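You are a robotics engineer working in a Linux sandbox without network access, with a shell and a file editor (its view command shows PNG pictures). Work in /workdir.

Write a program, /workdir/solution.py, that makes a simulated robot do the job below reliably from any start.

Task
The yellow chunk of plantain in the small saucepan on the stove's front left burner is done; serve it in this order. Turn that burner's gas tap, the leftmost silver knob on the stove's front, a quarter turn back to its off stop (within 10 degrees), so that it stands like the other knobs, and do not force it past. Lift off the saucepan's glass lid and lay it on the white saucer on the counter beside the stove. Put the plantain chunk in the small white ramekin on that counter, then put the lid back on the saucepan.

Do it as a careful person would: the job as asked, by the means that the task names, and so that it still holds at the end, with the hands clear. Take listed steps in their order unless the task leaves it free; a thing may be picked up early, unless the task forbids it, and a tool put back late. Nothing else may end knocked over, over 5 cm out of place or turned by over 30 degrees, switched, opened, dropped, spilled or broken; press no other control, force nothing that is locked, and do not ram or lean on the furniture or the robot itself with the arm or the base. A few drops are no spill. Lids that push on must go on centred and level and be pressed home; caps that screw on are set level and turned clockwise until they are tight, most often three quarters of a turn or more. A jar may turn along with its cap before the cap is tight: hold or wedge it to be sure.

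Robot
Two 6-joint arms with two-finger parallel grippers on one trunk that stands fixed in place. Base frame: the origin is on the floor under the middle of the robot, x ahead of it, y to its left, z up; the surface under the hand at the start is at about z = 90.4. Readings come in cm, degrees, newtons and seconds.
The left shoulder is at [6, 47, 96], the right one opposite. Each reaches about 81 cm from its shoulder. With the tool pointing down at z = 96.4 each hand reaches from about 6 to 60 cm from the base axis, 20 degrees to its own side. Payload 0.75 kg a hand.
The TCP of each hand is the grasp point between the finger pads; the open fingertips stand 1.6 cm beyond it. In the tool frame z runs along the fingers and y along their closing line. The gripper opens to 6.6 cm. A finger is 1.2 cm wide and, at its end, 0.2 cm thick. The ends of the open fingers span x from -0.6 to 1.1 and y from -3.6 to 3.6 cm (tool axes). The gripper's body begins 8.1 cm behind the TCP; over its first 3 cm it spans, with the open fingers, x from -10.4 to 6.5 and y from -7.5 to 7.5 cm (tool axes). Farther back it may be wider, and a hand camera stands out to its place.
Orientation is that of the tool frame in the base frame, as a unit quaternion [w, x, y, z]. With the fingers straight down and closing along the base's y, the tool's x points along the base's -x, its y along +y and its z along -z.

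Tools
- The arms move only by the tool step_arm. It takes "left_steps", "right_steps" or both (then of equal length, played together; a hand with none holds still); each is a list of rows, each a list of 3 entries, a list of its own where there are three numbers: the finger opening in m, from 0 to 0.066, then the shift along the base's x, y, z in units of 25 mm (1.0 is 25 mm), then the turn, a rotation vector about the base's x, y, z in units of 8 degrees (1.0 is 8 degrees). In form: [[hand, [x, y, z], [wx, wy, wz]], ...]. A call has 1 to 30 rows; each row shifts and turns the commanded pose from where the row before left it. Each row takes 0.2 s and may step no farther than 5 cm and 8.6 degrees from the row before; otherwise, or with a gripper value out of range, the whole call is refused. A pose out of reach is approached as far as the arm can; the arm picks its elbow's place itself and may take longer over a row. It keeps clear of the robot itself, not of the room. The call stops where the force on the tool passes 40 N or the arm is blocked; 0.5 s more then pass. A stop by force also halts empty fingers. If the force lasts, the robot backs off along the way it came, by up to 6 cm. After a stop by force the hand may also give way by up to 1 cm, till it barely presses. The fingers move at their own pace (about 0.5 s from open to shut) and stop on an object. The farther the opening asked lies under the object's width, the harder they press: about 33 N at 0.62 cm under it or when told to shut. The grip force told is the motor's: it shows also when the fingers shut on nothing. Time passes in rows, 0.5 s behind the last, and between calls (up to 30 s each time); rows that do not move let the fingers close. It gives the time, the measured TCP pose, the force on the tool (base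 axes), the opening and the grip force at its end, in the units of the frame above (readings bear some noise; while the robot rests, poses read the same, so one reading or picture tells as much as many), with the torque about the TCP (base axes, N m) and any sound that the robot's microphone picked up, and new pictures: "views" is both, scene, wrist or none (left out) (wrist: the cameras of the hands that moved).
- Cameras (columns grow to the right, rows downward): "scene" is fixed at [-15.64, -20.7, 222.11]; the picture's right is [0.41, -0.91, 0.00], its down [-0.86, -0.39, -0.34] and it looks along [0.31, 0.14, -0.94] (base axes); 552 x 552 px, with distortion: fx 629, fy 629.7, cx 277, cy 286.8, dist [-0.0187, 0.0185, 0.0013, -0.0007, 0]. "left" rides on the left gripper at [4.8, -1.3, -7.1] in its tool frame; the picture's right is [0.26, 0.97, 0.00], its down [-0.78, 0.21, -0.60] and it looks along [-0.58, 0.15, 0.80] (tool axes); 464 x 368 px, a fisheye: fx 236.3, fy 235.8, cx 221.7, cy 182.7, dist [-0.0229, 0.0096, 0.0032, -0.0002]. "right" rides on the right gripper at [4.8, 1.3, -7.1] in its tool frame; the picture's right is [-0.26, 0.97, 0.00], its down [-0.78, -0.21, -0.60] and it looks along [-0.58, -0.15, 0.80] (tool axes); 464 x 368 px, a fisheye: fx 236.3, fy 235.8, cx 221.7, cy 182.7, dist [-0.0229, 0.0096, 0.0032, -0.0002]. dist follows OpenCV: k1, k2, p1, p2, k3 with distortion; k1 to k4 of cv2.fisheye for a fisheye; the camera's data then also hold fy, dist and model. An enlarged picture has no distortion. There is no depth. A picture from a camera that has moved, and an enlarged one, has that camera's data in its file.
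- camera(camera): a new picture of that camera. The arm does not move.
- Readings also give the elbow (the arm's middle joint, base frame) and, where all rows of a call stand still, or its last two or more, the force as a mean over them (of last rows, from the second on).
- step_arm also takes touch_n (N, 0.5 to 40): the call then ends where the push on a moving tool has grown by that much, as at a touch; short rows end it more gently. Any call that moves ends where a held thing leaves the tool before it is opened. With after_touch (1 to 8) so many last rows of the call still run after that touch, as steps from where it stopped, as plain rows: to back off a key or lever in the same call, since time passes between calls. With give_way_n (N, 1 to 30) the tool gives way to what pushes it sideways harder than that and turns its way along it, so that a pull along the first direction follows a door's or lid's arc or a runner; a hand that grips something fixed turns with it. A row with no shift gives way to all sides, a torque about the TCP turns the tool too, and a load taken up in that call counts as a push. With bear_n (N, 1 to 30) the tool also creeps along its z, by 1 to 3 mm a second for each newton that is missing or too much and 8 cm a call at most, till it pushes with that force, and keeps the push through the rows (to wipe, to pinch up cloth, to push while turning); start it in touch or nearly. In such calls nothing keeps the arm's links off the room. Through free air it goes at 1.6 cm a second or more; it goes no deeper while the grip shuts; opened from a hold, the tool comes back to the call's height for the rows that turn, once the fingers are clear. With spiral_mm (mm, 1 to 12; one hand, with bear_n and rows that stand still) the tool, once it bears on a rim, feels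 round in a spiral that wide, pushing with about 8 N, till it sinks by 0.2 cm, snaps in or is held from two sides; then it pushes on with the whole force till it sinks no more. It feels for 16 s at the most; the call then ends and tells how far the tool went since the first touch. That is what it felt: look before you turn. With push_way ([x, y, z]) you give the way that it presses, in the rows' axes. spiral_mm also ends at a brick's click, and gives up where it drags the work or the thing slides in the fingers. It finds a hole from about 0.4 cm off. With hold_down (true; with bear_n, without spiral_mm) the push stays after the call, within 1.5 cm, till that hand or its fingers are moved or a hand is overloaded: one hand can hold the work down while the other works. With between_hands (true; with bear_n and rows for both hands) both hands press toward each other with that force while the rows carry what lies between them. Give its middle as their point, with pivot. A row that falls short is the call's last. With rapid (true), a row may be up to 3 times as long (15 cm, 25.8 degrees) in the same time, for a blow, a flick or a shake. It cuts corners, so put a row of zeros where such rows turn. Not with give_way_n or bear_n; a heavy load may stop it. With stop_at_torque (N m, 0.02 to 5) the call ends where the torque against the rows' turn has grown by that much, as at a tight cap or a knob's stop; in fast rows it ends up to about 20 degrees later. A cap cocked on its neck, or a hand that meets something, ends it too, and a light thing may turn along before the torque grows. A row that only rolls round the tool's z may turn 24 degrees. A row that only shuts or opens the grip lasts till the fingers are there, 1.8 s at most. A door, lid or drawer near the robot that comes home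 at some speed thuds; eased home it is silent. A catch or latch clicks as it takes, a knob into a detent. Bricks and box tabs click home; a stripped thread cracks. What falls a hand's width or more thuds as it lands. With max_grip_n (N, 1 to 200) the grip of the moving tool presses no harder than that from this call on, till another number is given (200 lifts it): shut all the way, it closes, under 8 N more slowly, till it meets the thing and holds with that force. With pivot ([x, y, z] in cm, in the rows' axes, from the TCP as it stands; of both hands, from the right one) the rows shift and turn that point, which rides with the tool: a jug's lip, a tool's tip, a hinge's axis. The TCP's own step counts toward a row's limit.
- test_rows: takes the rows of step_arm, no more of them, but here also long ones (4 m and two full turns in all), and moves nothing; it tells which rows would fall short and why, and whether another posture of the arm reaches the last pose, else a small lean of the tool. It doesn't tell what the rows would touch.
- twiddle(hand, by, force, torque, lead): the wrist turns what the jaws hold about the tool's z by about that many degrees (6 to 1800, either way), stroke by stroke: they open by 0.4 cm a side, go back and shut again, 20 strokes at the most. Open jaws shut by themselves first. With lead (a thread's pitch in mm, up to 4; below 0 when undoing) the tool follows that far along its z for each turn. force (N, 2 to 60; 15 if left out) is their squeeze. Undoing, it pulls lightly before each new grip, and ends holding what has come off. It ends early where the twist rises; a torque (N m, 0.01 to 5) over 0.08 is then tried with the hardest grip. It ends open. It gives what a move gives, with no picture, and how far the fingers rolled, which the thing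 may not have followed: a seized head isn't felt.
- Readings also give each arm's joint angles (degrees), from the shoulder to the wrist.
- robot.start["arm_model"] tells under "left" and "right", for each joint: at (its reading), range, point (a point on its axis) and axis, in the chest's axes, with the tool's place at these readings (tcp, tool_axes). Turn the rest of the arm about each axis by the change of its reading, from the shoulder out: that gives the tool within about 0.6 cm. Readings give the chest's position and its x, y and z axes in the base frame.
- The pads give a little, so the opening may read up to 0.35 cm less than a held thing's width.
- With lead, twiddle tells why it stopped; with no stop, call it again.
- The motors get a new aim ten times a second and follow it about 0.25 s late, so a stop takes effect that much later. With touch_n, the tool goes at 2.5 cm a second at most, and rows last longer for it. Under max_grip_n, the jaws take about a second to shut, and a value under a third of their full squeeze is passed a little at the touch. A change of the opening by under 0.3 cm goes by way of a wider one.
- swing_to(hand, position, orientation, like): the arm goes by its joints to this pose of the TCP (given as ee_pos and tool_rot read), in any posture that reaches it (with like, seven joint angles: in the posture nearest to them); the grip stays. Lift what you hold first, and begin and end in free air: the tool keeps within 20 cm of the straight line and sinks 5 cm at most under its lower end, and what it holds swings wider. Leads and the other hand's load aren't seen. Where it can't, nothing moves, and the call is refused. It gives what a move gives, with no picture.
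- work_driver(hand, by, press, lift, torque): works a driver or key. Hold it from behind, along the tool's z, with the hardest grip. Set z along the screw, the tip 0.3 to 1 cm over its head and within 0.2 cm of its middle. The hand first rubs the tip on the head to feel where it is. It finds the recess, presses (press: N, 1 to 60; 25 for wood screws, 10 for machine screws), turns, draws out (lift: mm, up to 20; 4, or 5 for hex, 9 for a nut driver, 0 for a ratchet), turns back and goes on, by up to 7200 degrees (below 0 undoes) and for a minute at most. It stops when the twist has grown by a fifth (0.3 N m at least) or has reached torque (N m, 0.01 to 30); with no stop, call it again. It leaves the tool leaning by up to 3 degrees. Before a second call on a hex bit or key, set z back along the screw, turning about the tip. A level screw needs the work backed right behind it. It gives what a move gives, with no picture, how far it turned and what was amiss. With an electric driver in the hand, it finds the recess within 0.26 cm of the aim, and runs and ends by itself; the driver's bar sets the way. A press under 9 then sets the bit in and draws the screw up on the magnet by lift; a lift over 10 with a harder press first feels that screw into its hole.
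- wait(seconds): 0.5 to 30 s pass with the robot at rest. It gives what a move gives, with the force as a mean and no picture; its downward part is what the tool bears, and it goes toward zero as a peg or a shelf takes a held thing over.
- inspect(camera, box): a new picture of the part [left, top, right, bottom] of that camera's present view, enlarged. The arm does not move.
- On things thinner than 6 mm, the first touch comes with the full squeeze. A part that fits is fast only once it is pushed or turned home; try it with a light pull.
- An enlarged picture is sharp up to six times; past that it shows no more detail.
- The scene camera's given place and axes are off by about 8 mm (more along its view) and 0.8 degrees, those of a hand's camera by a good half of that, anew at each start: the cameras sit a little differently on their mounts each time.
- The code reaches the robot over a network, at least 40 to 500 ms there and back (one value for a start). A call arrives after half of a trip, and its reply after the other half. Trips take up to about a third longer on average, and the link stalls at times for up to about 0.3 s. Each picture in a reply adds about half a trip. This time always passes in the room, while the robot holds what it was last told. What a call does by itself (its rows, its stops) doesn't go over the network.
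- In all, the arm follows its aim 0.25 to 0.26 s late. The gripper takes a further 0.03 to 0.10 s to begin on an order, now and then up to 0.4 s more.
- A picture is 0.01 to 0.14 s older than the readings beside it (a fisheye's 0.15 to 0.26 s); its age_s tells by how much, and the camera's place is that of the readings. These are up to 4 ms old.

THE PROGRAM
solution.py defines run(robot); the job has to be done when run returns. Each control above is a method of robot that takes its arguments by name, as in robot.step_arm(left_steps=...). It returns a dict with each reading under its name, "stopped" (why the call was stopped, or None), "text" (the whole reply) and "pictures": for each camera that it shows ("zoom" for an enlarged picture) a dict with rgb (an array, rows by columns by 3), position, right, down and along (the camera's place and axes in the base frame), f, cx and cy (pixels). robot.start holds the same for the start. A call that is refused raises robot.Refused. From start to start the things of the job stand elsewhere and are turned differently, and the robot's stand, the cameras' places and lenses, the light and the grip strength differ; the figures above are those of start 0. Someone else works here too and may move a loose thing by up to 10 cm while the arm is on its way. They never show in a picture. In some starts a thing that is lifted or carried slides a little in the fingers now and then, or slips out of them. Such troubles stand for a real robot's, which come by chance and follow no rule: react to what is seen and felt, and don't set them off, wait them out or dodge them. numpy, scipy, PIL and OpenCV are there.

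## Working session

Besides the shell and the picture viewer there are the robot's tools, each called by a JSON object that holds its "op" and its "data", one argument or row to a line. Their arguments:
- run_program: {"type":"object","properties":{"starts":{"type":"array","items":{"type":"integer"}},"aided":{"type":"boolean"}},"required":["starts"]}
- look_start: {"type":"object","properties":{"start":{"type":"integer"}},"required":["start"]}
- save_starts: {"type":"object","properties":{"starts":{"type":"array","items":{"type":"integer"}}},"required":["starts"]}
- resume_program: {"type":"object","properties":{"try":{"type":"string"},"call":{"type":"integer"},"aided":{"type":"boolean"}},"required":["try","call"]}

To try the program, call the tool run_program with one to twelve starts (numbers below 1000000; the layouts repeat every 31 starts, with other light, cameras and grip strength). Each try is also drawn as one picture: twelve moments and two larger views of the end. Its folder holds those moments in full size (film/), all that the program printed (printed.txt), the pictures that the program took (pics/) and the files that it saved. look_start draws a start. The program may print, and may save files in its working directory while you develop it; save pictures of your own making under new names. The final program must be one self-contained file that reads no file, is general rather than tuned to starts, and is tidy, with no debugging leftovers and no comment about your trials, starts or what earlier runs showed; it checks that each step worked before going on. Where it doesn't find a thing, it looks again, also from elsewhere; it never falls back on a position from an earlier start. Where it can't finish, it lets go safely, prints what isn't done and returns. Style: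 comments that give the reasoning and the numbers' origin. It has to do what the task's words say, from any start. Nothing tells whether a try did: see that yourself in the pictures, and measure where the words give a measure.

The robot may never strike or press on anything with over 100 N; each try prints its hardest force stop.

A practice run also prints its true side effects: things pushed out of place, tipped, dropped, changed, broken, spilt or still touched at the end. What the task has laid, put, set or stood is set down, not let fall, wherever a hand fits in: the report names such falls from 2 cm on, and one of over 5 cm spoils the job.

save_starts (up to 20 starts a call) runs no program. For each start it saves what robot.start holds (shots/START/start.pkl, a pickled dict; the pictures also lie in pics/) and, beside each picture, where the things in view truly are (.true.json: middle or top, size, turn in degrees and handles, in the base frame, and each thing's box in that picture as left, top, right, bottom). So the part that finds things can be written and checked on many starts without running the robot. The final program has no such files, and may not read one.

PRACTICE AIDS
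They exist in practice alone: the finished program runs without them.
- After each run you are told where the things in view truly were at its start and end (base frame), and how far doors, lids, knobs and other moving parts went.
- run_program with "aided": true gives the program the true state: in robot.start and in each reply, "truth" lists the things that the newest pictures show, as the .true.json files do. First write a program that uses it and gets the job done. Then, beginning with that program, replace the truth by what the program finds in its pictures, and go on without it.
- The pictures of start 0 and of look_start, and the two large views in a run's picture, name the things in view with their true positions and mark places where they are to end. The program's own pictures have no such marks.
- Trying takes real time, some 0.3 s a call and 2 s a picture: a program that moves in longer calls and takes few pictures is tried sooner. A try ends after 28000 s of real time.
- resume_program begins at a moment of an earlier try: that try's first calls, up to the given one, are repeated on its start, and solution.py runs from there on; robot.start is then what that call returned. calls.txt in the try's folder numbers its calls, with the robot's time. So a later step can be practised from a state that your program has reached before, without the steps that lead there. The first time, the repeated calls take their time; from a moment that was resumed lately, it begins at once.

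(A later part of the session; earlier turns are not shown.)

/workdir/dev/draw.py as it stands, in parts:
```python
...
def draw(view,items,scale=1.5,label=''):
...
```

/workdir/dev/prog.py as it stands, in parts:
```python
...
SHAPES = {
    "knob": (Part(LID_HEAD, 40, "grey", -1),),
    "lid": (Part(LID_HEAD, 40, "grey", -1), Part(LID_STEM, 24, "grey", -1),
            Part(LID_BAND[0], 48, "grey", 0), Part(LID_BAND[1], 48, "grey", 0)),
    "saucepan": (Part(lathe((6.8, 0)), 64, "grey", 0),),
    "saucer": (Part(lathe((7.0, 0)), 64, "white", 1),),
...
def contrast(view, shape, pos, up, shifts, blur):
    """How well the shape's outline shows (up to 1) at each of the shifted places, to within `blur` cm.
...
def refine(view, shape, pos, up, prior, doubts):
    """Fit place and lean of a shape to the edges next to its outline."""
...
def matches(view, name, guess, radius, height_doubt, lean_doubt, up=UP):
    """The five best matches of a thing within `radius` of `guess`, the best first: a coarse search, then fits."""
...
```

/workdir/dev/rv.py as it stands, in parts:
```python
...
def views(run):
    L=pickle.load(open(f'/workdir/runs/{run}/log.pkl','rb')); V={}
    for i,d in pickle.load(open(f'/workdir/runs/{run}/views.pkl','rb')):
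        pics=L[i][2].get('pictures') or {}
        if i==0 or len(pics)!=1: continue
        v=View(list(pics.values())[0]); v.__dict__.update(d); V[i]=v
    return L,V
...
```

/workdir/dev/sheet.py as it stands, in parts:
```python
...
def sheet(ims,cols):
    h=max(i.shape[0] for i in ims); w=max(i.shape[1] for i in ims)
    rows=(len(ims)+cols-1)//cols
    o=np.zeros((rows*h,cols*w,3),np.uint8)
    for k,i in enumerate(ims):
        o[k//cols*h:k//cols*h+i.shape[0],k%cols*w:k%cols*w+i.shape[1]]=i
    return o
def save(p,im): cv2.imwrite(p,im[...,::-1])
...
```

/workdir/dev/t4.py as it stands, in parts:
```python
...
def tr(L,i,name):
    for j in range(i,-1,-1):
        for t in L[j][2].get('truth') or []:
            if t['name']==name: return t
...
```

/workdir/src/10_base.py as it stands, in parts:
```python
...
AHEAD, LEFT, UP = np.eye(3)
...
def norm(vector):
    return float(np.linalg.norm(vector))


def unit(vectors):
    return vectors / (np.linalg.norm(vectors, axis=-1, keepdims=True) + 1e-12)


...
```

```bash
cd /workdir; cat src/40_cook.py src/90_run.py
```

```text
# ---------------------------------------------------------------- lid and plantain

# Measured sizes (cm). For each dish: its rim above the floor, the lid's place above that rim when
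# it lies there, the dish's own floor below the rim, and the rim's radius inside and outside.
Dish = namedtuple("Dish", "height seat depth inner outer")
DISHES = {"saucepan": Dish(101.05, 3.9, 7.45, 6.25, 6.8),
          "ramekin": Dish(94.85, 4.8, 4.45, 4.2, 4.9),
          "saucer": Dish(91.7, 4.4, 1.2, 6.6, 7.0)}
COUNTER = 90.0
BURNER = np.array([14.5, -3.4, 15.85])   # from the tap's pivot to the place of a pan on its burner
CHUNK_MIDDLE = 1.7     # the plantain is 3.4 high and 3.6 wide
CHUNK_OPENING = 5.0    # any wider, and the fingers' backs near the pan's rim
SURE = 0.33            # a thing in plain view scores 0.4 or more; chance patterns stay under 0.3
LIKELY = 0.22          # enough for a half-hidden thing right where it has just been seen
TRIES = 8              # carries and setbacks allowed for one step of the job


class Cook:
    """Does the steps of the job, and keeps track of where the things are."""

    def __init__(self, robot):
        self.robot = robot
        self.right, self.left = Arm(robot, "right"), Arm(robot, "left")
        self.arm = self.right            # the one at work; the other waits at home
        self.scene_shift = np.zeros(3)   # the scene camera's error, as a shift
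        self.places = {}
        self.lid_up = UP
        self.lid_on = "saucepan"         # None while it is carried or lies anywhere else
        self.plantain_in = "saucepan"    # likewise
        self.astray = None               # the lid or the plantain, when it has to be sought afresh
        self.held = None                 # the lid or the plantain, when it is in the fingers
        self.hold = np.zeros(3)          # its place in the tool frame
        self.hold_up = UP                # the held lid's up in that frame
        self.bound_for = "saucepan"      # the dish that the load is being taken to

    # ---- seeing

    def scene(self):
        view = View(self.robot.camera(camera="scene")["pictures"]["scene"])
        view.pos = view.pos + self.scene_shift
        return view

    def look(self):
        """A picture of the working hand's camera, with its load marked as hiding what is behind."""
        self.check_load()
        arm = self.arm
        view = arm.look()
        load = arm.pos + arm.axes @ self.hold
        if self.held == "plantain":
            view.cover(load + lathe((2.3, -2.3), (2.3, 2.3)))
        elif self.held == "lid":
            # The lid may slide or swivel in the fingers at any time, so it is measured in every picture.
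            lid = matches(view, "lid", load, 0.8, 0.5, 4.0, arm.axes @ self.hold_up)[0]
            if lid.score < LIKELY:
                wider = matches(view, "lid", arm.pos, 1.5, 1.0, 21.0, arm.axes @ self.hold_up)[0]
                lid = wider if wider.score > lid.score + 0.05 else lid
            trace("held", arm.axes.T @ (lid.pos - arm.pos), "lean", np.degrees(lid.up[:2]), float(lid.score), arm.width)
            self.hold, self.hold_up = arm.axes.T @ (lid.pos - arm.pos), arm.axes.T @ lid.up
            cover_lid(view, lid)
        return view

    def check_load(self):
        """Notice by the fingers' width that their load is gone."""
        if self.held and self.arm.width < 1.5:   # less than the lid's stem
            self.places[self.held] = self.arm.pos + self.arm.axes @ self.hold
            self.astray, self.held = self.held, None
            raise Failed(f"the {self.astray} slipped out of the fingers")

    def sight(self, view, name, radius, height_doubt, least=SURE):
        """Find a round thing near its last place and note where it is; returns the sighting or None."""
        # Knob and band together show the lid's lean. A bare rim tells little about its own.
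        lean = (4.0 if radius < 5 else 2.0, self.lid_up) if name == "lid" else (1.2, UP)
        seen = matches(view, name, self.places[name], radius, height_doubt, *lean)[0]
        trace("sight", name, radius, seen.pos, "lean", np.degrees(seen.up[:2]), float(seen.score), "moved", seen.pos - self.places[name])
        if seen.score < least:
            return None
        if name == "lid":
            self.note_lid(seen.pos, seen.up)
        else:
            self.places[name] = seen.pos
        return seen

    def note_lid(self, pos, up):
        self.places["lid"], self.lid_up = pos, up
        if self.lid_on:
            self.places[self.lid_on] = pos - DISHES[self.lid_on].seat * UP

    def search(self, name, radius=14.0):
        """Seek a round thing with both cameras, by default as far round as someone may have moved it.

        Between the looks the hand draws back, since it may be what hides the thing.
        """
        for attempt in range(4):
            if attempt == 3 and not self.held:
                self.park()
            elif attempt:
                self.arm.go(self.arm.pos - 6.0 * self.arm.outward(self.arm.pos) + 4.0 * UP, pace=1.5)
            if self.sight(self.scene(), name, radius, 0.1):
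                return
            view = self.look()
            if name in DISHES:   # from close by, one white rim may pass for the other
                for other in {"saucer", "ramekin"} & set(self.places) - {name}:
                    view.cover(self.places[other] + 1.1 * SHAPES[other][0].points)
            if self.sight(view, name, 14.0, 0.7):
                return
        if name == "lid":
            self.astray, self.lid_on = "lid", None
        raise Failed(f"the {name} was not found")

    def find(self, name):
        """See a round thing from where the hand is. If it is elsewhere, the way to it has to be planned anew."""
        seen = self.sight(self.look(), name, 3.0, 0.7)
        if seen is None:
            self.search(name)
            raise Failed(f"the {name} was not where it had been")
        return seen

    # ---- moving about

    def over(self, point):
        """`point`, raised so that the hand and its load clear everything there.

        A change of direction lets the soft joints drop the hand by up to 2 cm, so 3 cm are kept clear.
        """
        tops = [self.places["saucepan"]] + ([] if self.held == "lid" else [self.places["lid"] + UP])
        # 17 cm are two radii and a margin; beyond them the way may sink at 45 degrees.
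        top = max(place[2] - max(0.0, apart(point, place) - 17.0) for place in tops)
        hang = {"lid": LID_DEPTH, "plantain": 3.5, None: 2.2}[self.held]   # under the TCP
        return at_height(point, max(point[2], max(top, DISHES["ramekin"].height) + 3.0 + hang))

    def travel(self, pos, axes):
        """Go to a pose in short legs, no higher than need be: a load that slips should not fall far."""
        arm = self.arm
        start, first = arm.pos, arm.axes
        turn = rotvec(axes @ first.T)
        if apart(start, pos) > 5.0:
            if self.over(start)[2] > start[2] + 1.0:
                arm.go(arm.in_reach(self.over(start), first), first, pace=1.5, within=1.0)
            legs = int(np.ceil(apart(start, pos) / 9.0))
            for share in np.arange(1, legs + 1) / legs:
                between = rot(share * turn) @ first
                arm.go(arm.in_reach(self.over(start + share * (pos - start)), between), between, pace=2.0)
        arm.go(arm.in_reach(pos, axes), axes, pace=1.5, within=0.8)

    def park(self):
        """Take the empty hand home, over the pots' lids."""
        arm = self.arm
        if norm(arm.pos - arm.home) > 3.0:
            arm.go(arm.in_reach(at_height(arm.pos, max(arm.pos[2], 113.0)), arm.axes))
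            arm.go(arm.home, FINGERS_DOWN)

    def work_with(self, arm):
        if arm is not self.arm:
            self.park()
            self.arm = arm

    def release(self, opening):
        """Open, and draw up and back to where the camera has the load in view."""
        arm = self.arm
        self.check_load()
        self.places[self.held] = arm.pos + arm.axes @ self.hold
        arm.grip(opening)
        self.astray, self.held = self.held, None   # until it is seen to lie right
        arm.rise(6.0)
        arm.go(arm.in_reach(arm.pos - 3.5 * arm.axes[:, 2], arm.axes), pace=1.5)

    # ---- the tap

    def close_tap(self):
        """Find the things from above, and turn off the tap in front of the covered pan."""
        arm = self.arm
        if "ramekin" not in self.places or self.astray:
            self.park()
            self.astray, self.lid_on = "lid", "saucepan"
            pan = DISHES["saucepan"]
            self.places = {"lid": np.array([55.0, 0.0, pan.height + pan.seat])}   # the middle of the arms' reach
            self.search("lid", 45.0)
            for name in ("saucer", "ramekin"):   # the counter lies to the stove's left
                self.places[name] = at_height(self.places["lid"] + [7, 35, 0], DISHES[name].height)
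                self.search(name, 32.0)
            self.astray = None
        pivot = turn_off_tap(arm, self.places["saucepan"] - BURNER)
        shift = at_height(pivot + BURNER - self.places["saucepan"], 0)
        self.scene_shift = self.scene_shift + shift
        self.places = {name: place + shift for name, place in self.places.items()}
        return True

    # ---- the lid

    def find_fallen_lid(self):
        """Seek the lid wherever it may lie: roughly from above, then with the nearer hand's camera."""
        self.park()
        guess = at_height(self.places["lid"], 99.0)   # halfway between lying on the counter and on the pan
        seen = spot_fallen_lid(self.scene(), guess, 25.0, 0.1)
        trace("fallen scene", seen)
        guess = seen.pos if seen.score > LIKELY else guess
        self.places["lid"] = at_height(guess, 104.0)   # keeps the hand over it at any height
        self.work_with(min((self.right, self.left), key=lambda arm: apart(arm.shoulder, guess)))
        arm = self.arm
        arm.grip(OPEN)
        for back in (8.0, 14.0, 2.0):
            self.travel(*arm.aim_tips(at_height(guess - back * arm.outward(guess), 111.0), least=20))
            arm.calibrate()
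            seen = spot_fallen_lid(self.look(), guess, 14.0, 6.0)
            trace("fallen wrist", seen)
            if seen.score > SURE:
                self.note_lid(seen.pos, seen.up)
                self.astray = None
                return
        raise Failed("the lid was not found lying with its knob up")

    def lid_tilt(self, arm, *names):
        """The tilt at which an arm can hold the lid over each of the places: 3 cm over, and 7 over the pan."""
        seats = [self.places[name] + (DISHES[name].seat if name in DISHES else 0.0) * UP for name in names]
        return arm.tilt_for(*[seat + (7.0 if seat[2] > 103 else 3.0) * UP for seat in seats])

    def plan_lid(self, goal):
        """Which arm takes the lid, and at what tilt; it has to keep that tilt to keep the lid level.

        Only the right arm reaches the pan. Where it would take a tilt of over 45 degrees to go
        all the way, the ramekin, which both arms reach, holds the lid while they change.
        """
        arms, plans = (self.right, self.left), []
        onward = min(self.lid_tilt(arm, "ramekin", goal) for arm in arms)
        for arm in arms:
            direct, halfway = self.lid_tilt(arm, "lid", goal), self.lid_tilt(arm, "lid", "ramekin")
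            plans.append((direct, direct, arm))
            if self.lid_on != "ramekin":
                plans.append((45.5 + max(halfway, onward) / 10, halfway, arm))
        cost, tilt, arm = min(plans, key=lambda plan: plan[0])
        trace("plan", arm.side, tilt, [(p[0], p[2].side) for p in plans])
        if cost == np.inf:
            raise Failed(f"no arm can take the lid to the {goal}")
        return arm, tilt

    def pinch_pose(self, tilt, back):
        """The pose `back` short of the knob, at `tilt` to the lid's own up, or flatter if the reach asks."""
        arm, place = self.arm, self.places["lid"]
        for flatter in range(40):
            axes = leaning(self.lid_up) @ arm.facing(place, tilt + flatter)
            if arm.reaches(place + 2.0 * UP, axes):
                break
        return place - back * axes[:, 2], axes

    def take_lid(self, tilt):
        arm = self.arm
        arm.grip(OPEN)
        arm.calibrate()
        self.travel(*self.pinch_pose(tilt, 10.0))
        for back in (5.5, 2.5, 0.0):
            arm.calibrate()
            lid = self.find("lid")
            if self.lid_on in ("saucepan", "ramekin"):   # on a rim it lies level, which shows the hand's true turn
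                self.note_lid(arm.level_by(lid), UP)
            if back:
                arm.go(*self.pinch_pose(tilt, back), pace=1.0)
        if not arm.close_in(*self.pinch_pose(tilt, 0.0)):
            raise Failed("the fingers did not get round the lid's knob")
        self.hold, self.hold_up = arm.axes.T @ (self.places["lid"] - arm.pos), arm.axes.T @ self.lid_up
        if not 3.0 < arm.grip(0, max_grip_n=200) < 4.5:   # the knob is 4.1 wide
            arm.grip(OPEN)
            raise Failed("the fingers missed the lid's knob")
        self.held, self.lid_on = "lid", None
        arm.go(arm.in_reach(arm.pos + 3.0 * UP, arm.axes), pace=0.7, within=1.0)   # its skirt sits 0.8 deep in the pan
        self.look()
        if tilt_of(arm.axes @ self.hold_up) > 8:   # it lay aslant: level it once its low edge is clear
            arm.go(arm.in_reach(arm.pos + 3.0 * UP, arm.axes), pace=1.0)
            axes = leaning(arm.axes @ self.hold_up).T @ arm.axes
            arm.go(arm.in_reach(arm.pos, axes), axes, pace=1.0)

    def seat_pose(self, name, above, back=0.0):
        """The pose that holds the lid level, `above` its seat on a dish and `back` toward the shoulder."""
        arm, place = self.arm, self.places[name]
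        axes = arm.facing(place, tilt_of(-self.hold_up))
        axes = leaning(axes @ self.hold_up).T @ axes
        return place + (DISHES[name].seat + above) * UP - back * arm.outward(place) - axes @ self.hold, axes

    def lay_lid(self, goal):
        """Lay the held lid on the goal or, if this grip does not reach there, where it can be gripped anew."""
        arm = self.arm
        name = next((name for name in (goal, "ramekin", "saucepan", "saucer")
                     if arm.stretch(*self.seat_pose(name, 2.0)) < FULL_STRETCH - 0.3), None)
        if name is None:
            raise Failed("no dish is in reach of the lid")
        self.bound_for = name
        self.travel(*self.seat_pose(name, 7.0, 4.0))   # from there the whole rim shows through the glass
        self.find(name)
        if arm.stretch(*self.seat_pose(name, 2.0)) > FULL_STRETCH:
            raise Failed(f"the {name} is out of reach with this grip")
        for above, back in ((6.0, 1.5), (4.0, 0.7)):   # lower still, the lid's band hides most of the rim
            pos, axes = self.seat_pose(name, above, back)
            arm.go(arm.in_reach(pos, axes), axes, pace=1.0)
            if not self.sight(self.look(), name, 0.8, 0.2, LIKELY):
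                raise Failed(f"the {name} went out of sight")
        arm.go(*self.seat_pose(name, 2.2), pace=0.7)
        self.look()
        pos, axes = self.seat_pose(name, 1.0)
        arm.go(pos, axes, pace=0.5)
        trace("over seat", arm.pos - pos)
        arm.lower(6)
        trace("on seat", arm.pos - pos + UP)
        if arm.pos[2] > pos[2] + 0.5:
            raise Failed(f"the lid did not come down on the {name}")
        self.release(OPEN)
        self.lid_up = UP
        lid = self.sight(self.look(), "lid", 3.0, 0.7)
        if lid is None:
            raise Failed(f"the lid did not stay on the {name}")
        self.astray = None
        miss = lid.pos - self.places[name] - DISHES[name].seat * UP
        trace("laid", name, miss, np.degrees(lid.up[:2]))
        # Caught on the pan's rim it leans by over 3 degrees; in the saucer's hollow it may lean and lie well.
        off, lean = (2.0, 9.0) if name == "saucer" else (1.2, 3.0)
        if norm(miss[:2]) > off or abs(miss[2]) > 0.7 or tilt_of(lid.up) > lean:
            raise Failed(f"the lid does not lie right on the {name}")
        self.lid_on = name

    def move_lid(self, goal):
        """One carry of the lid toward its goal; returns whether it is there."""
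        if self.astray:
            self.find_fallen_lid()
        if not self.held:
            arm, tilt = self.plan_lid(goal)
            self.work_with(arm)
            self.take_lid(tilt)
        self.lay_lid(goal)
        return self.lid_on == goal

    # ---- the plantain

    def clearance(self, pos, axes, width):
        """How far the fingers stay from the walls of the pan and the ramekin, up to 1 cm."""
        fingers = pos + np.concatenate([finger_body(width, side) for side in (-1, 1)]) @ axes.T
        gap = 1.0
        for name in ("saucepan", "ramekin"):
            place, dish = self.places[name], DISHES[name]
            radii = np.linalg.norm((fingers - place)[fingers[:, 2] < place[2] + 0.3, :2], axis=1)
            inside = apart(pos + axes @ TIP, place) < dish.inner
            gap = (dish.inner - radii if inside else radii - dish.outer).min(initial=gap)
        return gap

    def find_fallen_plantain(self):
        """Seek the plantain from above, then get its height from two looks of the hand's camera, 8 cm apart."""
        arm = self.arm
        self.park()
        arm.grip(CHUNK_OPENING)
        guess = at_height(self.places["plantain"], 94.0)   # halfway between lying on the counter and in the pan
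        seen = spot_plantain(self.scene(), guess, 35.0)
        guess = guess if seen is None else seen
        across, rays = np.cross(UP, arm.outward(guess)), []
        for aside, back in ((-4, 3), (4, 3), (0, -3), (0, 9), (-8, 3), (8, 3)):
            self.travel(*arm.aim_tips(self.over(guess + 10.0 * UP + aside * across - back * arm.outward(guess))))
            view = self.look()
            seen = spot_plantain(view, guess, 8.0 if rays else 20.0)
            if seen is not None:
                guess = seen
                rays.append((view.pos, np.eye(3) - np.outer(unit(seen - view.pos), unit(seen - view.pos))))
            if len(rays) == 2:
                break
        else:
            raise Failed("the plantain was not found")
        patch = np.linalg.solve(sum(across for _, across in rays), sum(across @ eye for eye, across in rays))
        trace("fallen plantain", patch)
        # The patch is its top and part of its side, whose middle lies about 0.8 over its own.
        self.places["plantain"] = at_height(patch, max(patch[2] - 0.8, COUNTER + CHUNK_MIDDLE))
        self.astray = None
        for name in ("saucepan", "ramekin"):
            if apart(patch, self.places[name]) < DISHES[name].inner and patch[2] < self.places[name][2]:
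                self.plantain_in = name

    def stance_for(self, tips):
        """The plainest least tilt, lean and roll at which the open fingers keep clear of the dishes' walls."""
        def cost(stance):
            pos, axes = self.arm.aim_tips(tips, *stance)
            squeeze = max(0.0, 0.5 - self.clearance(pos, axes, CHUNK_OPENING)) + norm(pos + axes @ TIP - tips)
            return abs(stance[0] - LEAST_TILT) + abs(stance[1]) + abs(stance[2]) / 3 + 100 * squeeze

        return min(itertools.product((LEAST_TILT, -10, 20), (0, 15, -15), (0, 45, -45, 90, -90)), key=cost)

    def take_plantain(self):
        arm, stance = self.arm, ()
        chunk = self.places.get("plantain", self.places["saucepan"] - 6.0 * UP)
        arm.grip(CHUNK_OPENING)
        self.travel(*arm.aim_tips(self.over(chunk + 11.5 * UP - 2.0 * arm.outward(chunk))))
        if self.plantain_in:
            pan = self.find("saucepan").pos
            chunk = at_height(chunk, pan[2] - DISHES["saucepan"].depth + CHUNK_MIDDLE)
        for above in (7.5, 4.0, 1.4):
            # In the pan its sides mirror the dark steel, so the yellow patch is nearly all top.
            patch = spot_plantain(self.look(), chunk + (1.3 if self.plantain_in else 0.8) * UP, 7.0)
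            if patch is None:
                self.places["plantain"], self.astray, self.plantain_in = chunk, "plantain", None
                raise Failed("the plantain was not where it had been")
            chunk = at_height(patch, chunk[2])
            stance = stance or self.stance_for(chunk)
            trace("chunk", chunk, chunk - self.places["saucepan"], stance)
            arm.go(*arm.aim_tips(chunk + above * (UP - 0.1 * arm.outward(chunk)), *stance), pace=0.8)
        pos, axes = arm.aim_tips(chunk - 0.2 * UP, *stance)
        there = arm.close_in(pos, axes)
        trace("at chunk", there, arm.pos - pos, float(self.clearance(pos, axes, 5.0)), tilt_of(-axes[:, 2]))
        if norm(arm.pos - pos) > 1.3:
            raise Failed("the fingers did not get round the plantain")
        if not 2.8 < arm.grip(0, max_grip_n=12) < 4.6:   # lightly, for it is soft
            arm.grip(CHUNK_OPENING)
            raise Failed("the fingers missed the plantain")
        self.held, self.plantain_in, self.hold = "plantain", None, arm.axes.T @ (chunk - arm.pos)
        self.bound_for = "ramekin"
        arm.go(*arm.aim_tips(chunk + 11.0 * UP, *stance), pace=1.0, within=1.0)

    def serving_pose(self, above, back=0.0):
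        """The pose that holds the plantain as deep in the ramekin as the fingers fit, or `above` that."""
        arm, place = self.arm, self.places["ramekin"]
        pos, axes = arm.aim_tips(place - UP)
        if norm(pos + axes @ TIP - place + UP) > 1.0:
            raise Failed("the ramekin is out of reach")
        # Slanted fingers fit better toward the far side, where the floor leaves the chunk 1.6 to spare.
        middle = place + (CHUNK_MIDDLE + 0.3 - DISHES["ramekin"].depth) * UP
        middle = middle + min(0.025 * tilt_of(-axes[:, 2]), 1.0) * arm.outward(place)
        while self.clearance(middle - axes @ self.hold, axes, arm.width + 0.7) < 0.2:
            middle = middle + 0.1 * UP
        return middle + above * UP - back * arm.outward(place) - axes @ self.hold, axes

    def put_plantain(self):
        arm = self.arm
        self.travel(*self.serving_pose(8.5, 3.0))
        self.find("ramekin")
        for above, back in ((6.5, 1.0), (4.0, 0.3)):
            pos, axes = self.serving_pose(above, back)
            arm.go(arm.in_reach(pos, axes), axes, pace=1.0)
            if not self.sight(self.look(), "ramekin", 0.8, 0.2, LIKELY):
                raise Failed("the ramekin went out of sight")
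        for above in (2.0, 0.9):
            arm.go(*self.serving_pose(above), pace=0.6)
        pos, axes = self.serving_pose(0.0)
        there = arm.close_in(pos, axes)
        trace("at ramekin", there, arm.pos - pos, pos + axes @ self.hold - self.places["ramekin"], tilt_of(-axes[:, 2]))
        if arm.pos[2] > pos[2] + 1.2:
            raise Failed("the plantain did not come down in the ramekin")
        self.release(arm.width + 0.8)
        view = self.look()
        seen = self.sight(view, "ramekin", 3.0, 0.7) and spot_plantain(view, self.places["ramekin"] - 1.8 * UP, 3.0)
        trace("served", seen if seen is None else seen - self.places["ramekin"])
        if seen is None:
            raise Failed("the plantain was not seen in the ramekin")
        self.astray, self.plantain_in = None, "ramekin"

    def move_plantain(self):
        """Take the plantain to the ramekin; returns whether it is there."""
        self.work_with(self.right)
        if self.astray:
            self.find_fallen_plantain()
        if self.plantain_in != "ramekin":
            if not self.held:
                self.take_plantain()
            self.put_plantain()
        return True

    # ---- setbacks

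    def persist(self, step, *arguments):
        """Repeat a step till it reports its goal. After a setback the hand first draws clear."""
        why = "it took too many moves"
        for _ in range(TRIES):
            try:
                self.check_load()
                if step(*arguments):
                    return
            except (Failed, self.robot.Refused) as setback:
                why = setback
                trace("SETBACK", str(why))
                if self.arm.pos[2] < 110:
                    self.arm.shift(3.0 * UP - 1.5 * self.arm.axes[:, 2], pace=1.0)
        raise Failed(why)

    def let_go(self):
        """Set a load down on whatever is where it was bound for, and take the hand home."""
        arm = self.arm
        if self.held and arm.width > 1.5:
            self.travel(self.places[self.bound_for] + 9.0 * UP, arm.axes)
            for _ in range(2):
                arm.lower(30)
            self.release(arm.width + 1.5)
        self.park()


def run(robot):
    cook = Cook(robot)
    steps = [("turn the gas tap off", cook.close_tap),
             ("lay the lid on the saucer", cook.move_lid, "saucer"),
             ("put the plantain in the ramekin", cook.move_plantain),
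             ("put the lid back on the saucepan", cook.move_lid, "saucepan")]
    try:
        while steps:
            cook.persist(*steps[0][1:])
            steps.pop(0)
    except (Failed, robot.Refused) as why:
        print(f"Not done: {'; '.join(step[0] for step in steps)}. The reason: {why}.")
    try:
        cook.let_go()
    except (Failed, robot.Refused) as why:
        print(f"Not done: take the hand clear. The reason: {why}.")
```

```bash
cd /workdir; cat dev/t11.py dev/rv.py dev/draw.py dev/sheet.py dev/rec.py; sed -n 1,30p dev/t4.py; nproc
```

```text
# lid fit on the hard recorded cases + stock on all saved starts
from t4 import *
import geo
for run,i in (('012_start11',41),('012_start11',48),('012_start11',50)):
    L,V=views(run); t=np.array(tr(L,i,'saucepan lid')['centre'])+1.95*UP; t0=time.time()
    s=matches(V[i],'lid',t+[-1,-0.3,-0.8],3.0,0.7,4.0)[0]; print(i,s.pos-t,np.degrees(s.up[:2]),'%.2f %.1fs'%(s.score,time.time()-t0))
for run,i in (('012_start11',97),('012_start3',161),('012_start5',78),('012_start5',109)):
    L,V=views(run); v=V[i]; v.free[:]=cv2.circle(0*v.free,tuple(int(c) for c in v.centre),245,1,-1); t0=time.time()
    s=matches(v,'lid',v.tcp,0.8,0.5,4.0)[0]; print(i,s.pos-v.tcp,np.degrees(s.up[:2]),'%.2f %.1fs'%(s.score,time.time()-t0),tr(L,i,'saucepan lid')['tilt'])
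R=[]
for i in range(40):
    v=View(geo.load(i)['pictures']['scene']); T=geo.truth(i); T=T if isinstance(T,dict) else {t['name']:t for t in T}
    t0=time.time(); lid=matches(v,'lid',np.array([55,0,104.95]),45,0.1,2.0)[0]; e=lid.pos-np.array(T['saucepan lid']['centre']); row=[lid.score,norm(e[:2])]
    for n,z in (('saucer',91.7),('ramekin',94.85)):
        s=matches(v,n,at_height(lid.pos+[7,35,0],z),32,0.1,1.2)[0]; row+=[s.score,norm((s.pos-np.array(T[n]['centre'])-e)[:2])]
    R.append(row+[time.time()-t0])
R=np.array(R); print('min',R.min(0)); print('med',np.median(R,0)); print('max',R.max(0)); print(np.sort(R[:,[0,2,4]],0)[:4].T, np.sort(R[:,[3,5]],0)[-4:].T)
import sys,pickle; sys.path.insert(0,'/workdir/dev')
from prog import *
import prog
from draw import draw
from sheet import sheet,save
def views(run):
    L=pickle.load(open(f'/workdir/runs/{run}/log.pkl','rb')); V={}
    for i,d in pickle.load(open(f'/workdir/runs/{run}/views.pkl','rb')):
        pics=L[i][2].get('pictures') or {}
        if i==0 or len(pics)!=1: continue
        v=View(list(pics.values())[0]); v.__dict__.update(d); V[i]=v
    return L,V
def true(L,i,name):
    for j in range(i,-1,-1):
        for t in L[j][2].get('truth') or []:
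            if t['name']==name: return at_height(t['centre'],t['foot_top_z'][0])
def width(L,i,side='right'):
    for j in range(i,-1,-1):
        if side+'_grip_width' in L[j][2]: return L[j][2][side+'_grip_width']
import numpy as np,cv2
from prog import *
def draw(view,items,scale=1.5,label=''):
    im=cv2.resize(view.rgb,None,fx=scale,fy=scale,interpolation=cv2.INTER_CUBIC)
    m=cv2.resize(view.free,im.shape[1::-1],interpolation=cv2.INTER_NEAREST)
    im[m==0]=(im[m==0]*0.7+np.array([0,0,60])).astype(np.uint8)
    for shape,pos,up,col in items:
        for part,o,_ in outlines(view,shape,pos,leaning(up)):
            for p in (view.project(o)+0.5)*scale-0.5: cv2.circle(im,(int(p[0]*16),int(p[1]*16)),16,col,-1,cv2.LINE_AA,4)
    cv2.putText(im,label,(5,15),0,0.5,(255,255,0),1)
    return im
import pickle,sys,numpy as np,cv2
def load(i): return pickle.load(open(f'/workdir/shots/{i}/start.pkl','rb'))
def sheet(ims,cols):
    h=max(i.shape[0] for i in ims); w=max(i.shape[1] for i in ims)
    rows=(len(ims)+cols-1)//cols
    o=np.zeros((rows*h,cols*w,3),np.uint8)
    for k,i in enumerate(ims):
        o[k//cols*h:k//cols*h+i.shape[0],k%cols*w:k%cols*w+i.shape[1]]=i
    return o
def save(p,im): cv2.imwrite(p,im[...,::-1])
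if __name__=='__main__':
    cam=sys.argv[1]; ims=[]
    for i in sys.argv[3:]:
        im=load(i)['pictures'][cam]['rgb'].copy(); cv2.putText(im,i,(5,20),0,0.7,(255,255,0),2); ims.append(im)
    save(sys.argv[2],sheet(ims,3))

import pickle as _pickle, sys as _sys, traceback as _tb, builtins as _b
np.set_printoptions(precision=2, suppress=True, linewidth=200)
_LOG=[]; _TXT=[]
def trace(*a):
    s=' '.join(('%.2f'%x if isinstance(x,float) else str(x)) for x in a)
    _TXT.append('#%d '%(len(_LOG)-1)+s)
class _Rec:
    def __init__(s,r): s._r=r; s.start=r.start; s.Refused=r.Refused; _LOG.append(('start',{},r.start,''))
    def __getattr__(s,n):
        f=getattr(s._r,n)
        def g(**k):
            who='>'.join(x.name for x in _tb.extract_stack()[:-1] if x.filename==_tb.extract_stack()[-1].filename and x.name not in('run','_run','<module>'))
            r=f(**k); _LOG.append((n,k,r,who))
            if r.get('stopped'): trace('STOP',r['stopped'],who)
            for l in r['text'].split('\n'):
                if 'sound' in l or 'heard' in l: trace('SOUND',l)
            return r
        return g
_run=run
_VIEWS=[]
_vi=View.__init__
def _vinit(s,p): _vi(s,p); _VIEWS.append((len(_LOG)-1,s))
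View.__init__=_vinit
def run(robot):
    try: _run(_Rec(robot))
    except Exception:
        trace('EXC',_tb.format_exc()); raise
    finally:
        open('trace.txt','w').write('\n'.join(_TXT)+'\n')
        _pickle.dump(_LOG,open('log.pkl','wb'))
        _pickle.dump([(i,{k:x for k,x in v.__dict__.items() if k not in('rgb','smooth','grey','log','channels')}) for i,v in _VIEWS],open('views.pkl','wb'))
# relative error of target vs held lid, against truth
from rv import *
import re,time
prog.VERBOSE=False
def tr(L,i,name):
    for j in range(i,-1,-1):
        for t in L[j][2].get('truth') or []:
            if t['name']==name: return t
def foot(L,i,name):
    t=tr(L,i,name)
    if name=='saucepan':
        return None
    return at_height(t['centre'],t['foot_top_z'][0])
if __name__=='__main__':
    L,V=views('011_start0')
    for n in ('saucepan','saucepan lid'): print(tr(L,0,n)); print(tr(L,124,n))
    for run in ('011_start0','011_start22','011_start9'):
        L,V=views(run); T=open(f'../runs/{run}/trace.txt').read()
        pan=at_height(tr(L,0,'saucepan lid')['centre'],100.3)
        for m in re.finditer(r'#(\d+) held \[(.*?)\].*\n#\d+ sight (\w+) \[(.*?)\]',T):
            i=int(m[1]); name=m[3]; v=V[i]
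            side='left' if 'left'==L[i][1].get('camera') else 'right'
            tl=tr(L,i,'saucepan lid'); tl=at_height(tl['centre'],tl['centre'][2]-2.75)
            tt=pan if name=='saucepan' else foot(L,i,name)
            g=np.array(m[4].split(),float)
            free=v.free.copy(); v.free[:]=cv2.circle(0*v.free,tuple(int(c) for c in v.centre),245,1,-1)
            lid=spot(v,'lid',v.tcp-4.65*UP,1.0,0.6,5.0); v.free=free
            s=spot(v,name,lid.pos+tt-tl+[0.5,0.5,0],3.0,0.5,1.0)
            print(run,i,name,'rel true',tt-tl,'err',s.pos-lid.pos-(tt-tl),'lean',np.degrees(s.up[:2]),'%.2f'%s.score,'abs',s.pos-tt)
2
```

```bash
cd /workdir/dev; cat > t12.py <<'E'
from t4 import *
ims=[]
for run,i in (('012_start11',41),('012_start11',48),('012_start11',50)):
    L,V=views(run); t=np.array(tr(L,i,'saucepan lid')['centre'])+1.95*UP; t0=time.time()
    ms=matches(V[i],'lid',t+[-1,-0.3,-0.8],3.0,0.7,4.0)
    for s in ms: print(i,s.pos-t,np.degrees(s.up[:2]),'%.2f'%s.score)
    s=ms[0]
    p,u=refine(V[i],SHAPES['lid'],s.pos,unit(np.array([-0.05,-0.06,1])),np.r_[t+[-1,-.3,-.8],0,0],np.array([3,3,.7,4,4]))
    print('  alt',p-t,np.degrees(u[:2]),contrast(V[i],SHAPES['lid'],p,u,np.zeros((1,3)),0.1))
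    ims.append(draw(V[i],[(SHAPES['lid'],s.pos,s.up,(255,0,0)),(SHAPES['lid'],p,u,(0,255,0))],2.0,str(i)))
save('a.png',sheet(ims,2))
E
python3 t12.py
```

```text
41 [0.22 0.9  0.48] [ 3.4  -1.49] 0.29
41 [0.09 1.12 0.26] [ 0.55 -0.26] 0.22
41 [ 1.22  0.84 -0.29] [-5.86 -3.41] 0.12
41 [ 0.19  0.97 -0.15] [ 0.81 -0.43] 0.09
41 [-1.14  0.95  0.3 ] [-1.74  3.21] 0.03
  alt [-0.15  0.68  1.12] [-2.83 -3.4 ] [0.48]
48 [0.08 0.9  0.58] [3.17 0.49] 0.33
48 [0.1  1.02 0.38] [2.06 1.46] 0.31
48 [0.18 1.13 0.06] [ 0.65 -0.17] 0.19
48 [1.54 1.52 0.02] [-1.33  0.46] 0.17
48 [-1.11  0.99  0.13] [-0.89 -0.81] 0.06
  alt [-0.23  0.74  1.04] [-2.76 -3.16] [0.51]
50 [-0.15  0.64  0.67] [-1.95 -3.88] 0.52
50 [-0.03  0.68  0.6 ] [ 1.12 -3.03] 0.51
50 [0.04 0.91 0.09] [ 2.25 -0.42] 0.25
50 [ 0.3   0.66 -0.11] [-4.99 -3.18] 0.17
50 [1.2  1.49 0.13] [-0.3  -0.23] 0.11
  alt [-0.2   0.6   0.74] [-2.16 -4.77] [0.53]
```

View /workdir/dev/a.png

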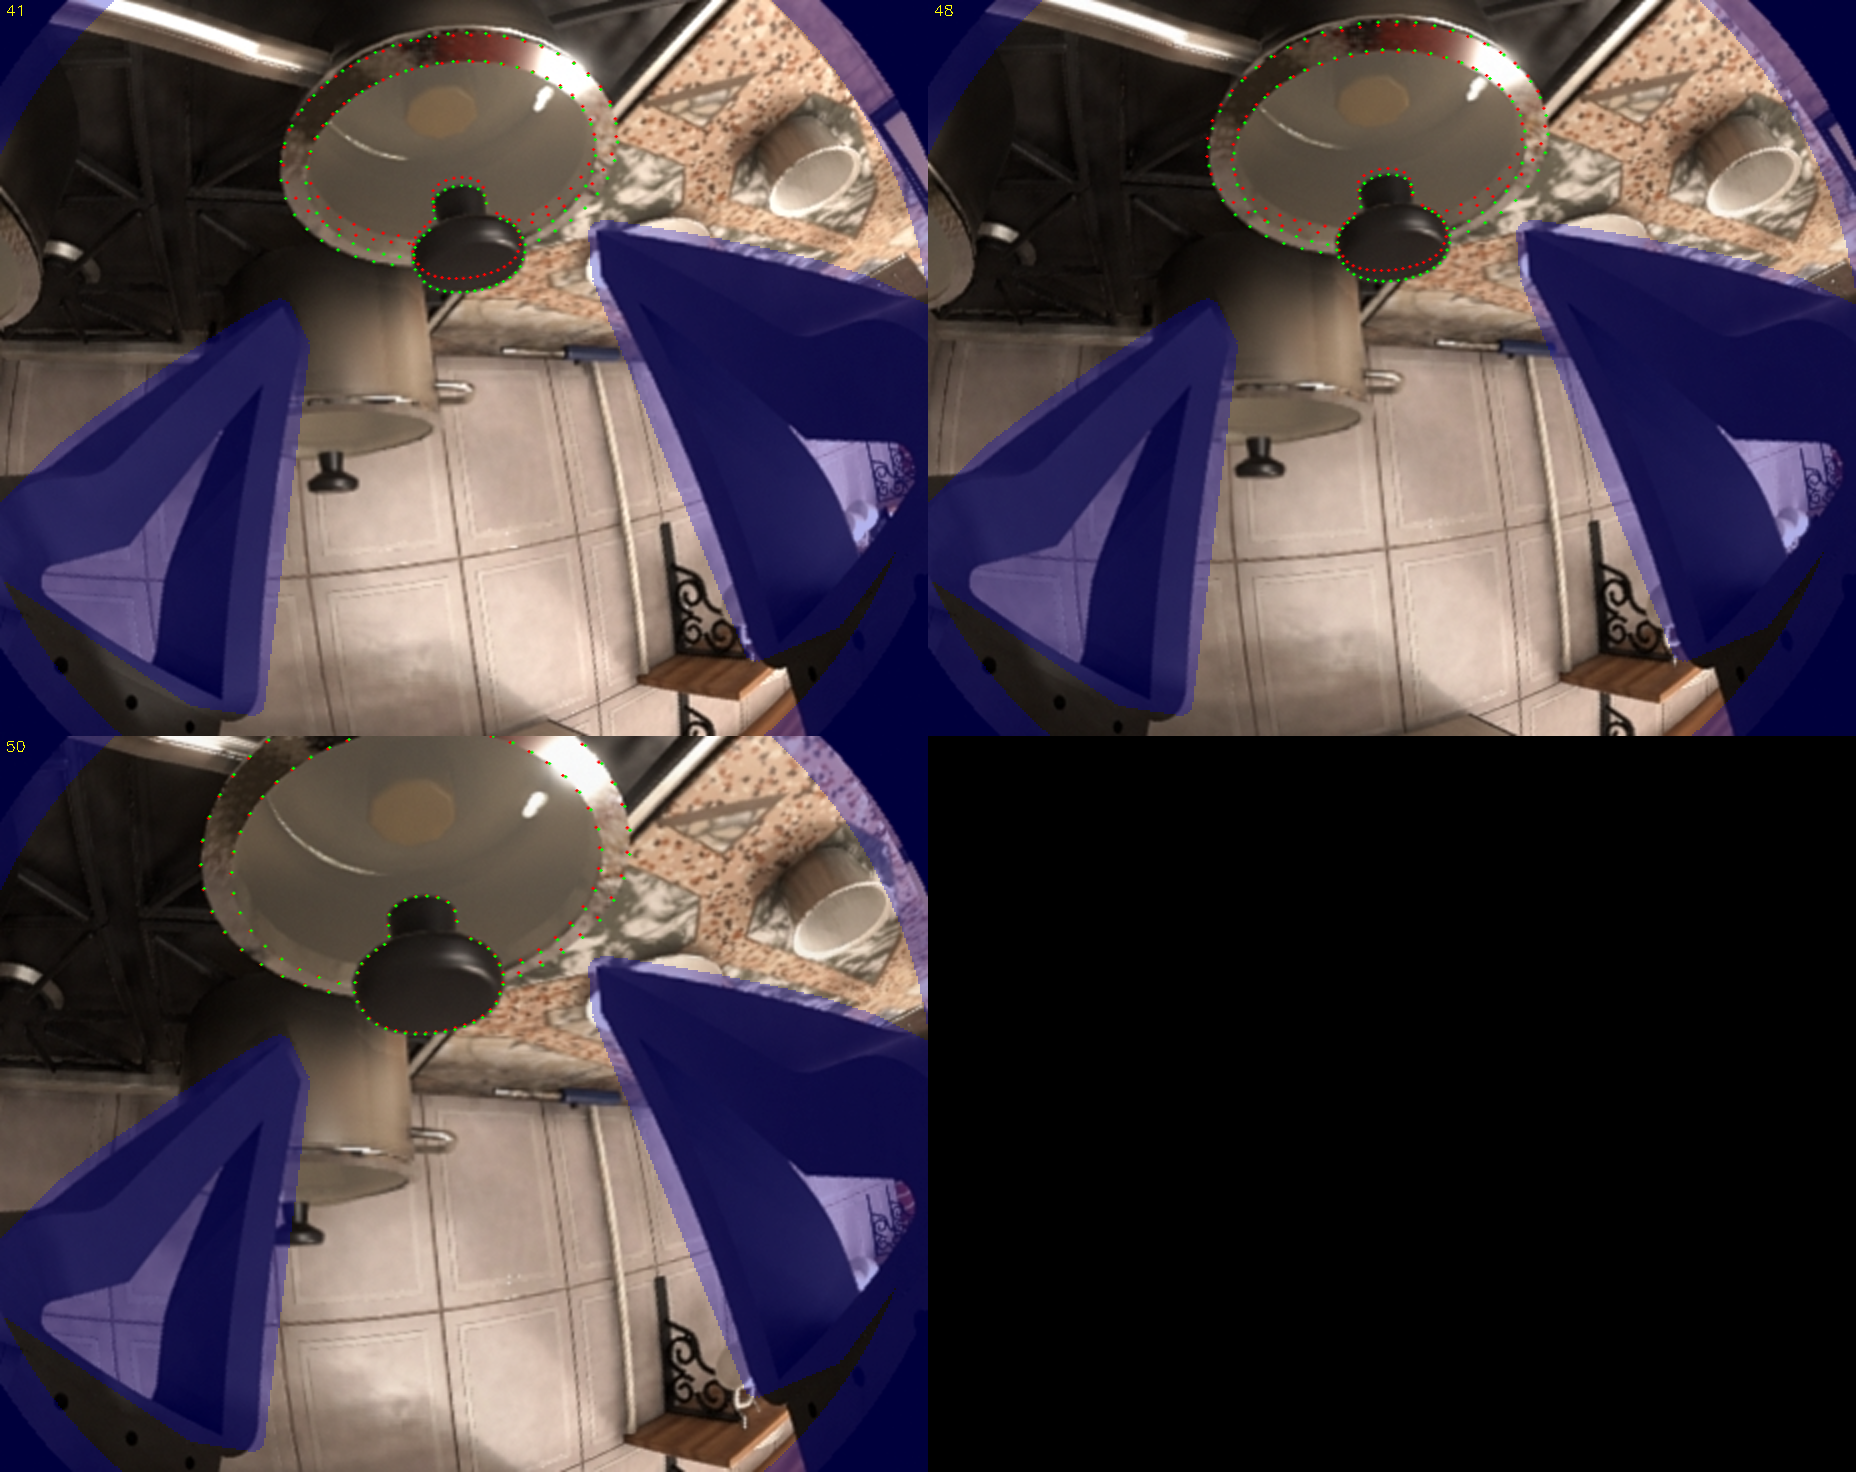

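```bash
cd /workdir/dev; cat > t13.py <<'E'
from t4 import *
import glob,os
rng=np.random.default_rng(0)
for run in sorted(os.path.basename(p) for p in glob.glob('../runs/01[12]_*')):
    L,V=views(run)
    idx=[i for i in V if 'take_lid' in L[i][3] and L[i][0]=='camera' and V[i].tcp is not None]
    for i in idx:
        v=V[i]; T=tr(L,i,'saucepan lid'); t=np.array(T['centre'])+1.95*UP
        if norm(v.tcp-t)<7.5: continue
        t0=time.time(); g=t+np.r_[rng.uniform(-1,1,2),0]
        s=matches(v,'lid',g,3.0,1.5,4.0); print(run,i,'%.1f'%norm(v.tcp-t),s[0].pos-t,np.degrees(s[0].up[:2]),'%.2f %.2f %.1fs'%(s[0].score,s[1].score,time.time()-t0))
E
python3 t13.py
```

```text
011_start0 41 10.1 [ 0.22 -0.11  0.5 ] [-2.22  0.78] 0.46 0.46 1.0s
011_start0 108 10.3 [-0.18  0.28  0.24] [1.81 0.31] 0.54 0.54 1.0s
011_start22 44 10.0 [-0.08 -0.1  -0.26] [0.83 1.99] 0.49 0.49 0.9s
011_start22 84 10.0 [-0.04  0.03  0.06] [1.93 0.67] 0.49 0.49 0.9s
011_start22 157 10.0 [0.14 0.15 0.1 ] [ 3.33 -1.26] 0.60 0.60 0.9s
011_start22 193 9.9 [-0.24  0.48  0.01] [ 1.81 -0.46] 0.51 0.51 0.9s
011_start9 41 10.1 [-0.17  0.31  0.51] [-0.53 -1.37] 0.54 0.54 0.9s
011_start9 107 10.0 [0.23 0.11 0.15] [1.28 3.49] 0.49 0.49 0.9s
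012_start11 41 10.1 [-0.16  0.67  1.14] [-2.83 -3.39] 0.48 0.48 0.9s
012_start11 48 10.1 [-0.23  0.74  1.05] [-2.72 -3.13] 0.51 0.50 0.9s
012_start11 87 10.7 [-0.62 -1.2   0.55] [-1.28  2.1 ] 0.50 0.50 0.9s
012_start11 160 10.2 [-0.37 -0.58  0.48] [0.51 0.97] 0.54 0.54 0.9s
012_start11 197 10.8 [-0.46  0.22  0.46] [0.16 0.37] 0.53 0.53 0.9s
012_start13 42 10.2 [-0.12 -0.52 -0.1 ] [0.8  1.91] 0.58 0.58 0.9s
012_start13 81 9.4 [ 0.41  0.33 -0.26] [-1.73 -1.74] 0.49 0.49 0.9s
012_start2 41 9.9 [-0.04  0.44  0.41] [-1.23 -2.  ] 0.55 0.55 0.9s
012_start2 79 10.2 [-0.37  0.4   0.18] [1.74 0.56] 0.49 0.49 0.9s
012_start2 150 10.2 [-0.27  0.39  0.16] [0.2  0.85] 0.49 0.49 0.9s
012_start2 187 9.8 [-0.19  0.06  0.12] [-0.4  -0.36] 0.47 0.47 0.9s
012_start3 42 10.1 [0.07 0.58 0.91] [-3.22 -2.23] 0.46 0.46 0.9s
012_start3 81 10.7 [ 0.4  -0.22 -0.  ] [-4.09 -1.76] 0.47 0.46 0.9s
012_start3 152 10.1 [-0.31 -0.72  0.12] [0.21 0.13] 0.50 0.50 0.9s
012_start3 190 10.2 [-0.33  0.29  0.52] [0.36 0.62] 0.57 0.57 0.9s
012_start5 61 9.9 [-0.13 -0.06 -0.26] [ 1.18 -0.38] 0.44 0.43 0.9s
012_start5 100 9.4 [-0.11 -0.78  0.55] [-3.69 -1.01] 0.47 0.47 0.9s
012_start5 172 10.4 [-0.75 -1.09  0.64] [-2.36  0.96] 0.49 0.48 0.9s
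012_start5 209 11.1 [ 0.26 -0.22 -0.23] [0.52 0.54] 0.54 0.54 0.9s
012_start6 43 9.9 [-0.54  0.55  0.16] [ 1.47 -4.18] 0.63 0.63 0.9s
012_start6 82 9.7 [-0.23 -0.55  0.25] [-1.54  0.59] 0.48 0.48 0.9s
012_start6 154 10.1 [-0.36 -0.45  0.26] [-0.43  0.75] 0.52 0.52 0.8s
012_start6 191 10.2 [-0.13 -0.48 -0.15] [0.38 0.77] 0.43 0.43 0.9s
012_start7 42 10.0 [-0.57  1.01  0.54] [-0.19 -4.53] 0.48 0.48 0.8s
012_start7 109 10.9 [-0.17 -0.31  0.28] [-0.24 -0.85] 0.60 0.60 0.8s
012_start8 40 9.9 [-0.15 -0.31 -0.28] [2.07 0.29] 0.49 0.49 0.9s
012_start8 107 10.0 [ 0.01 -0.18 -0.29] [-0.26  0.37] 0.61 0.61 0.8s
```

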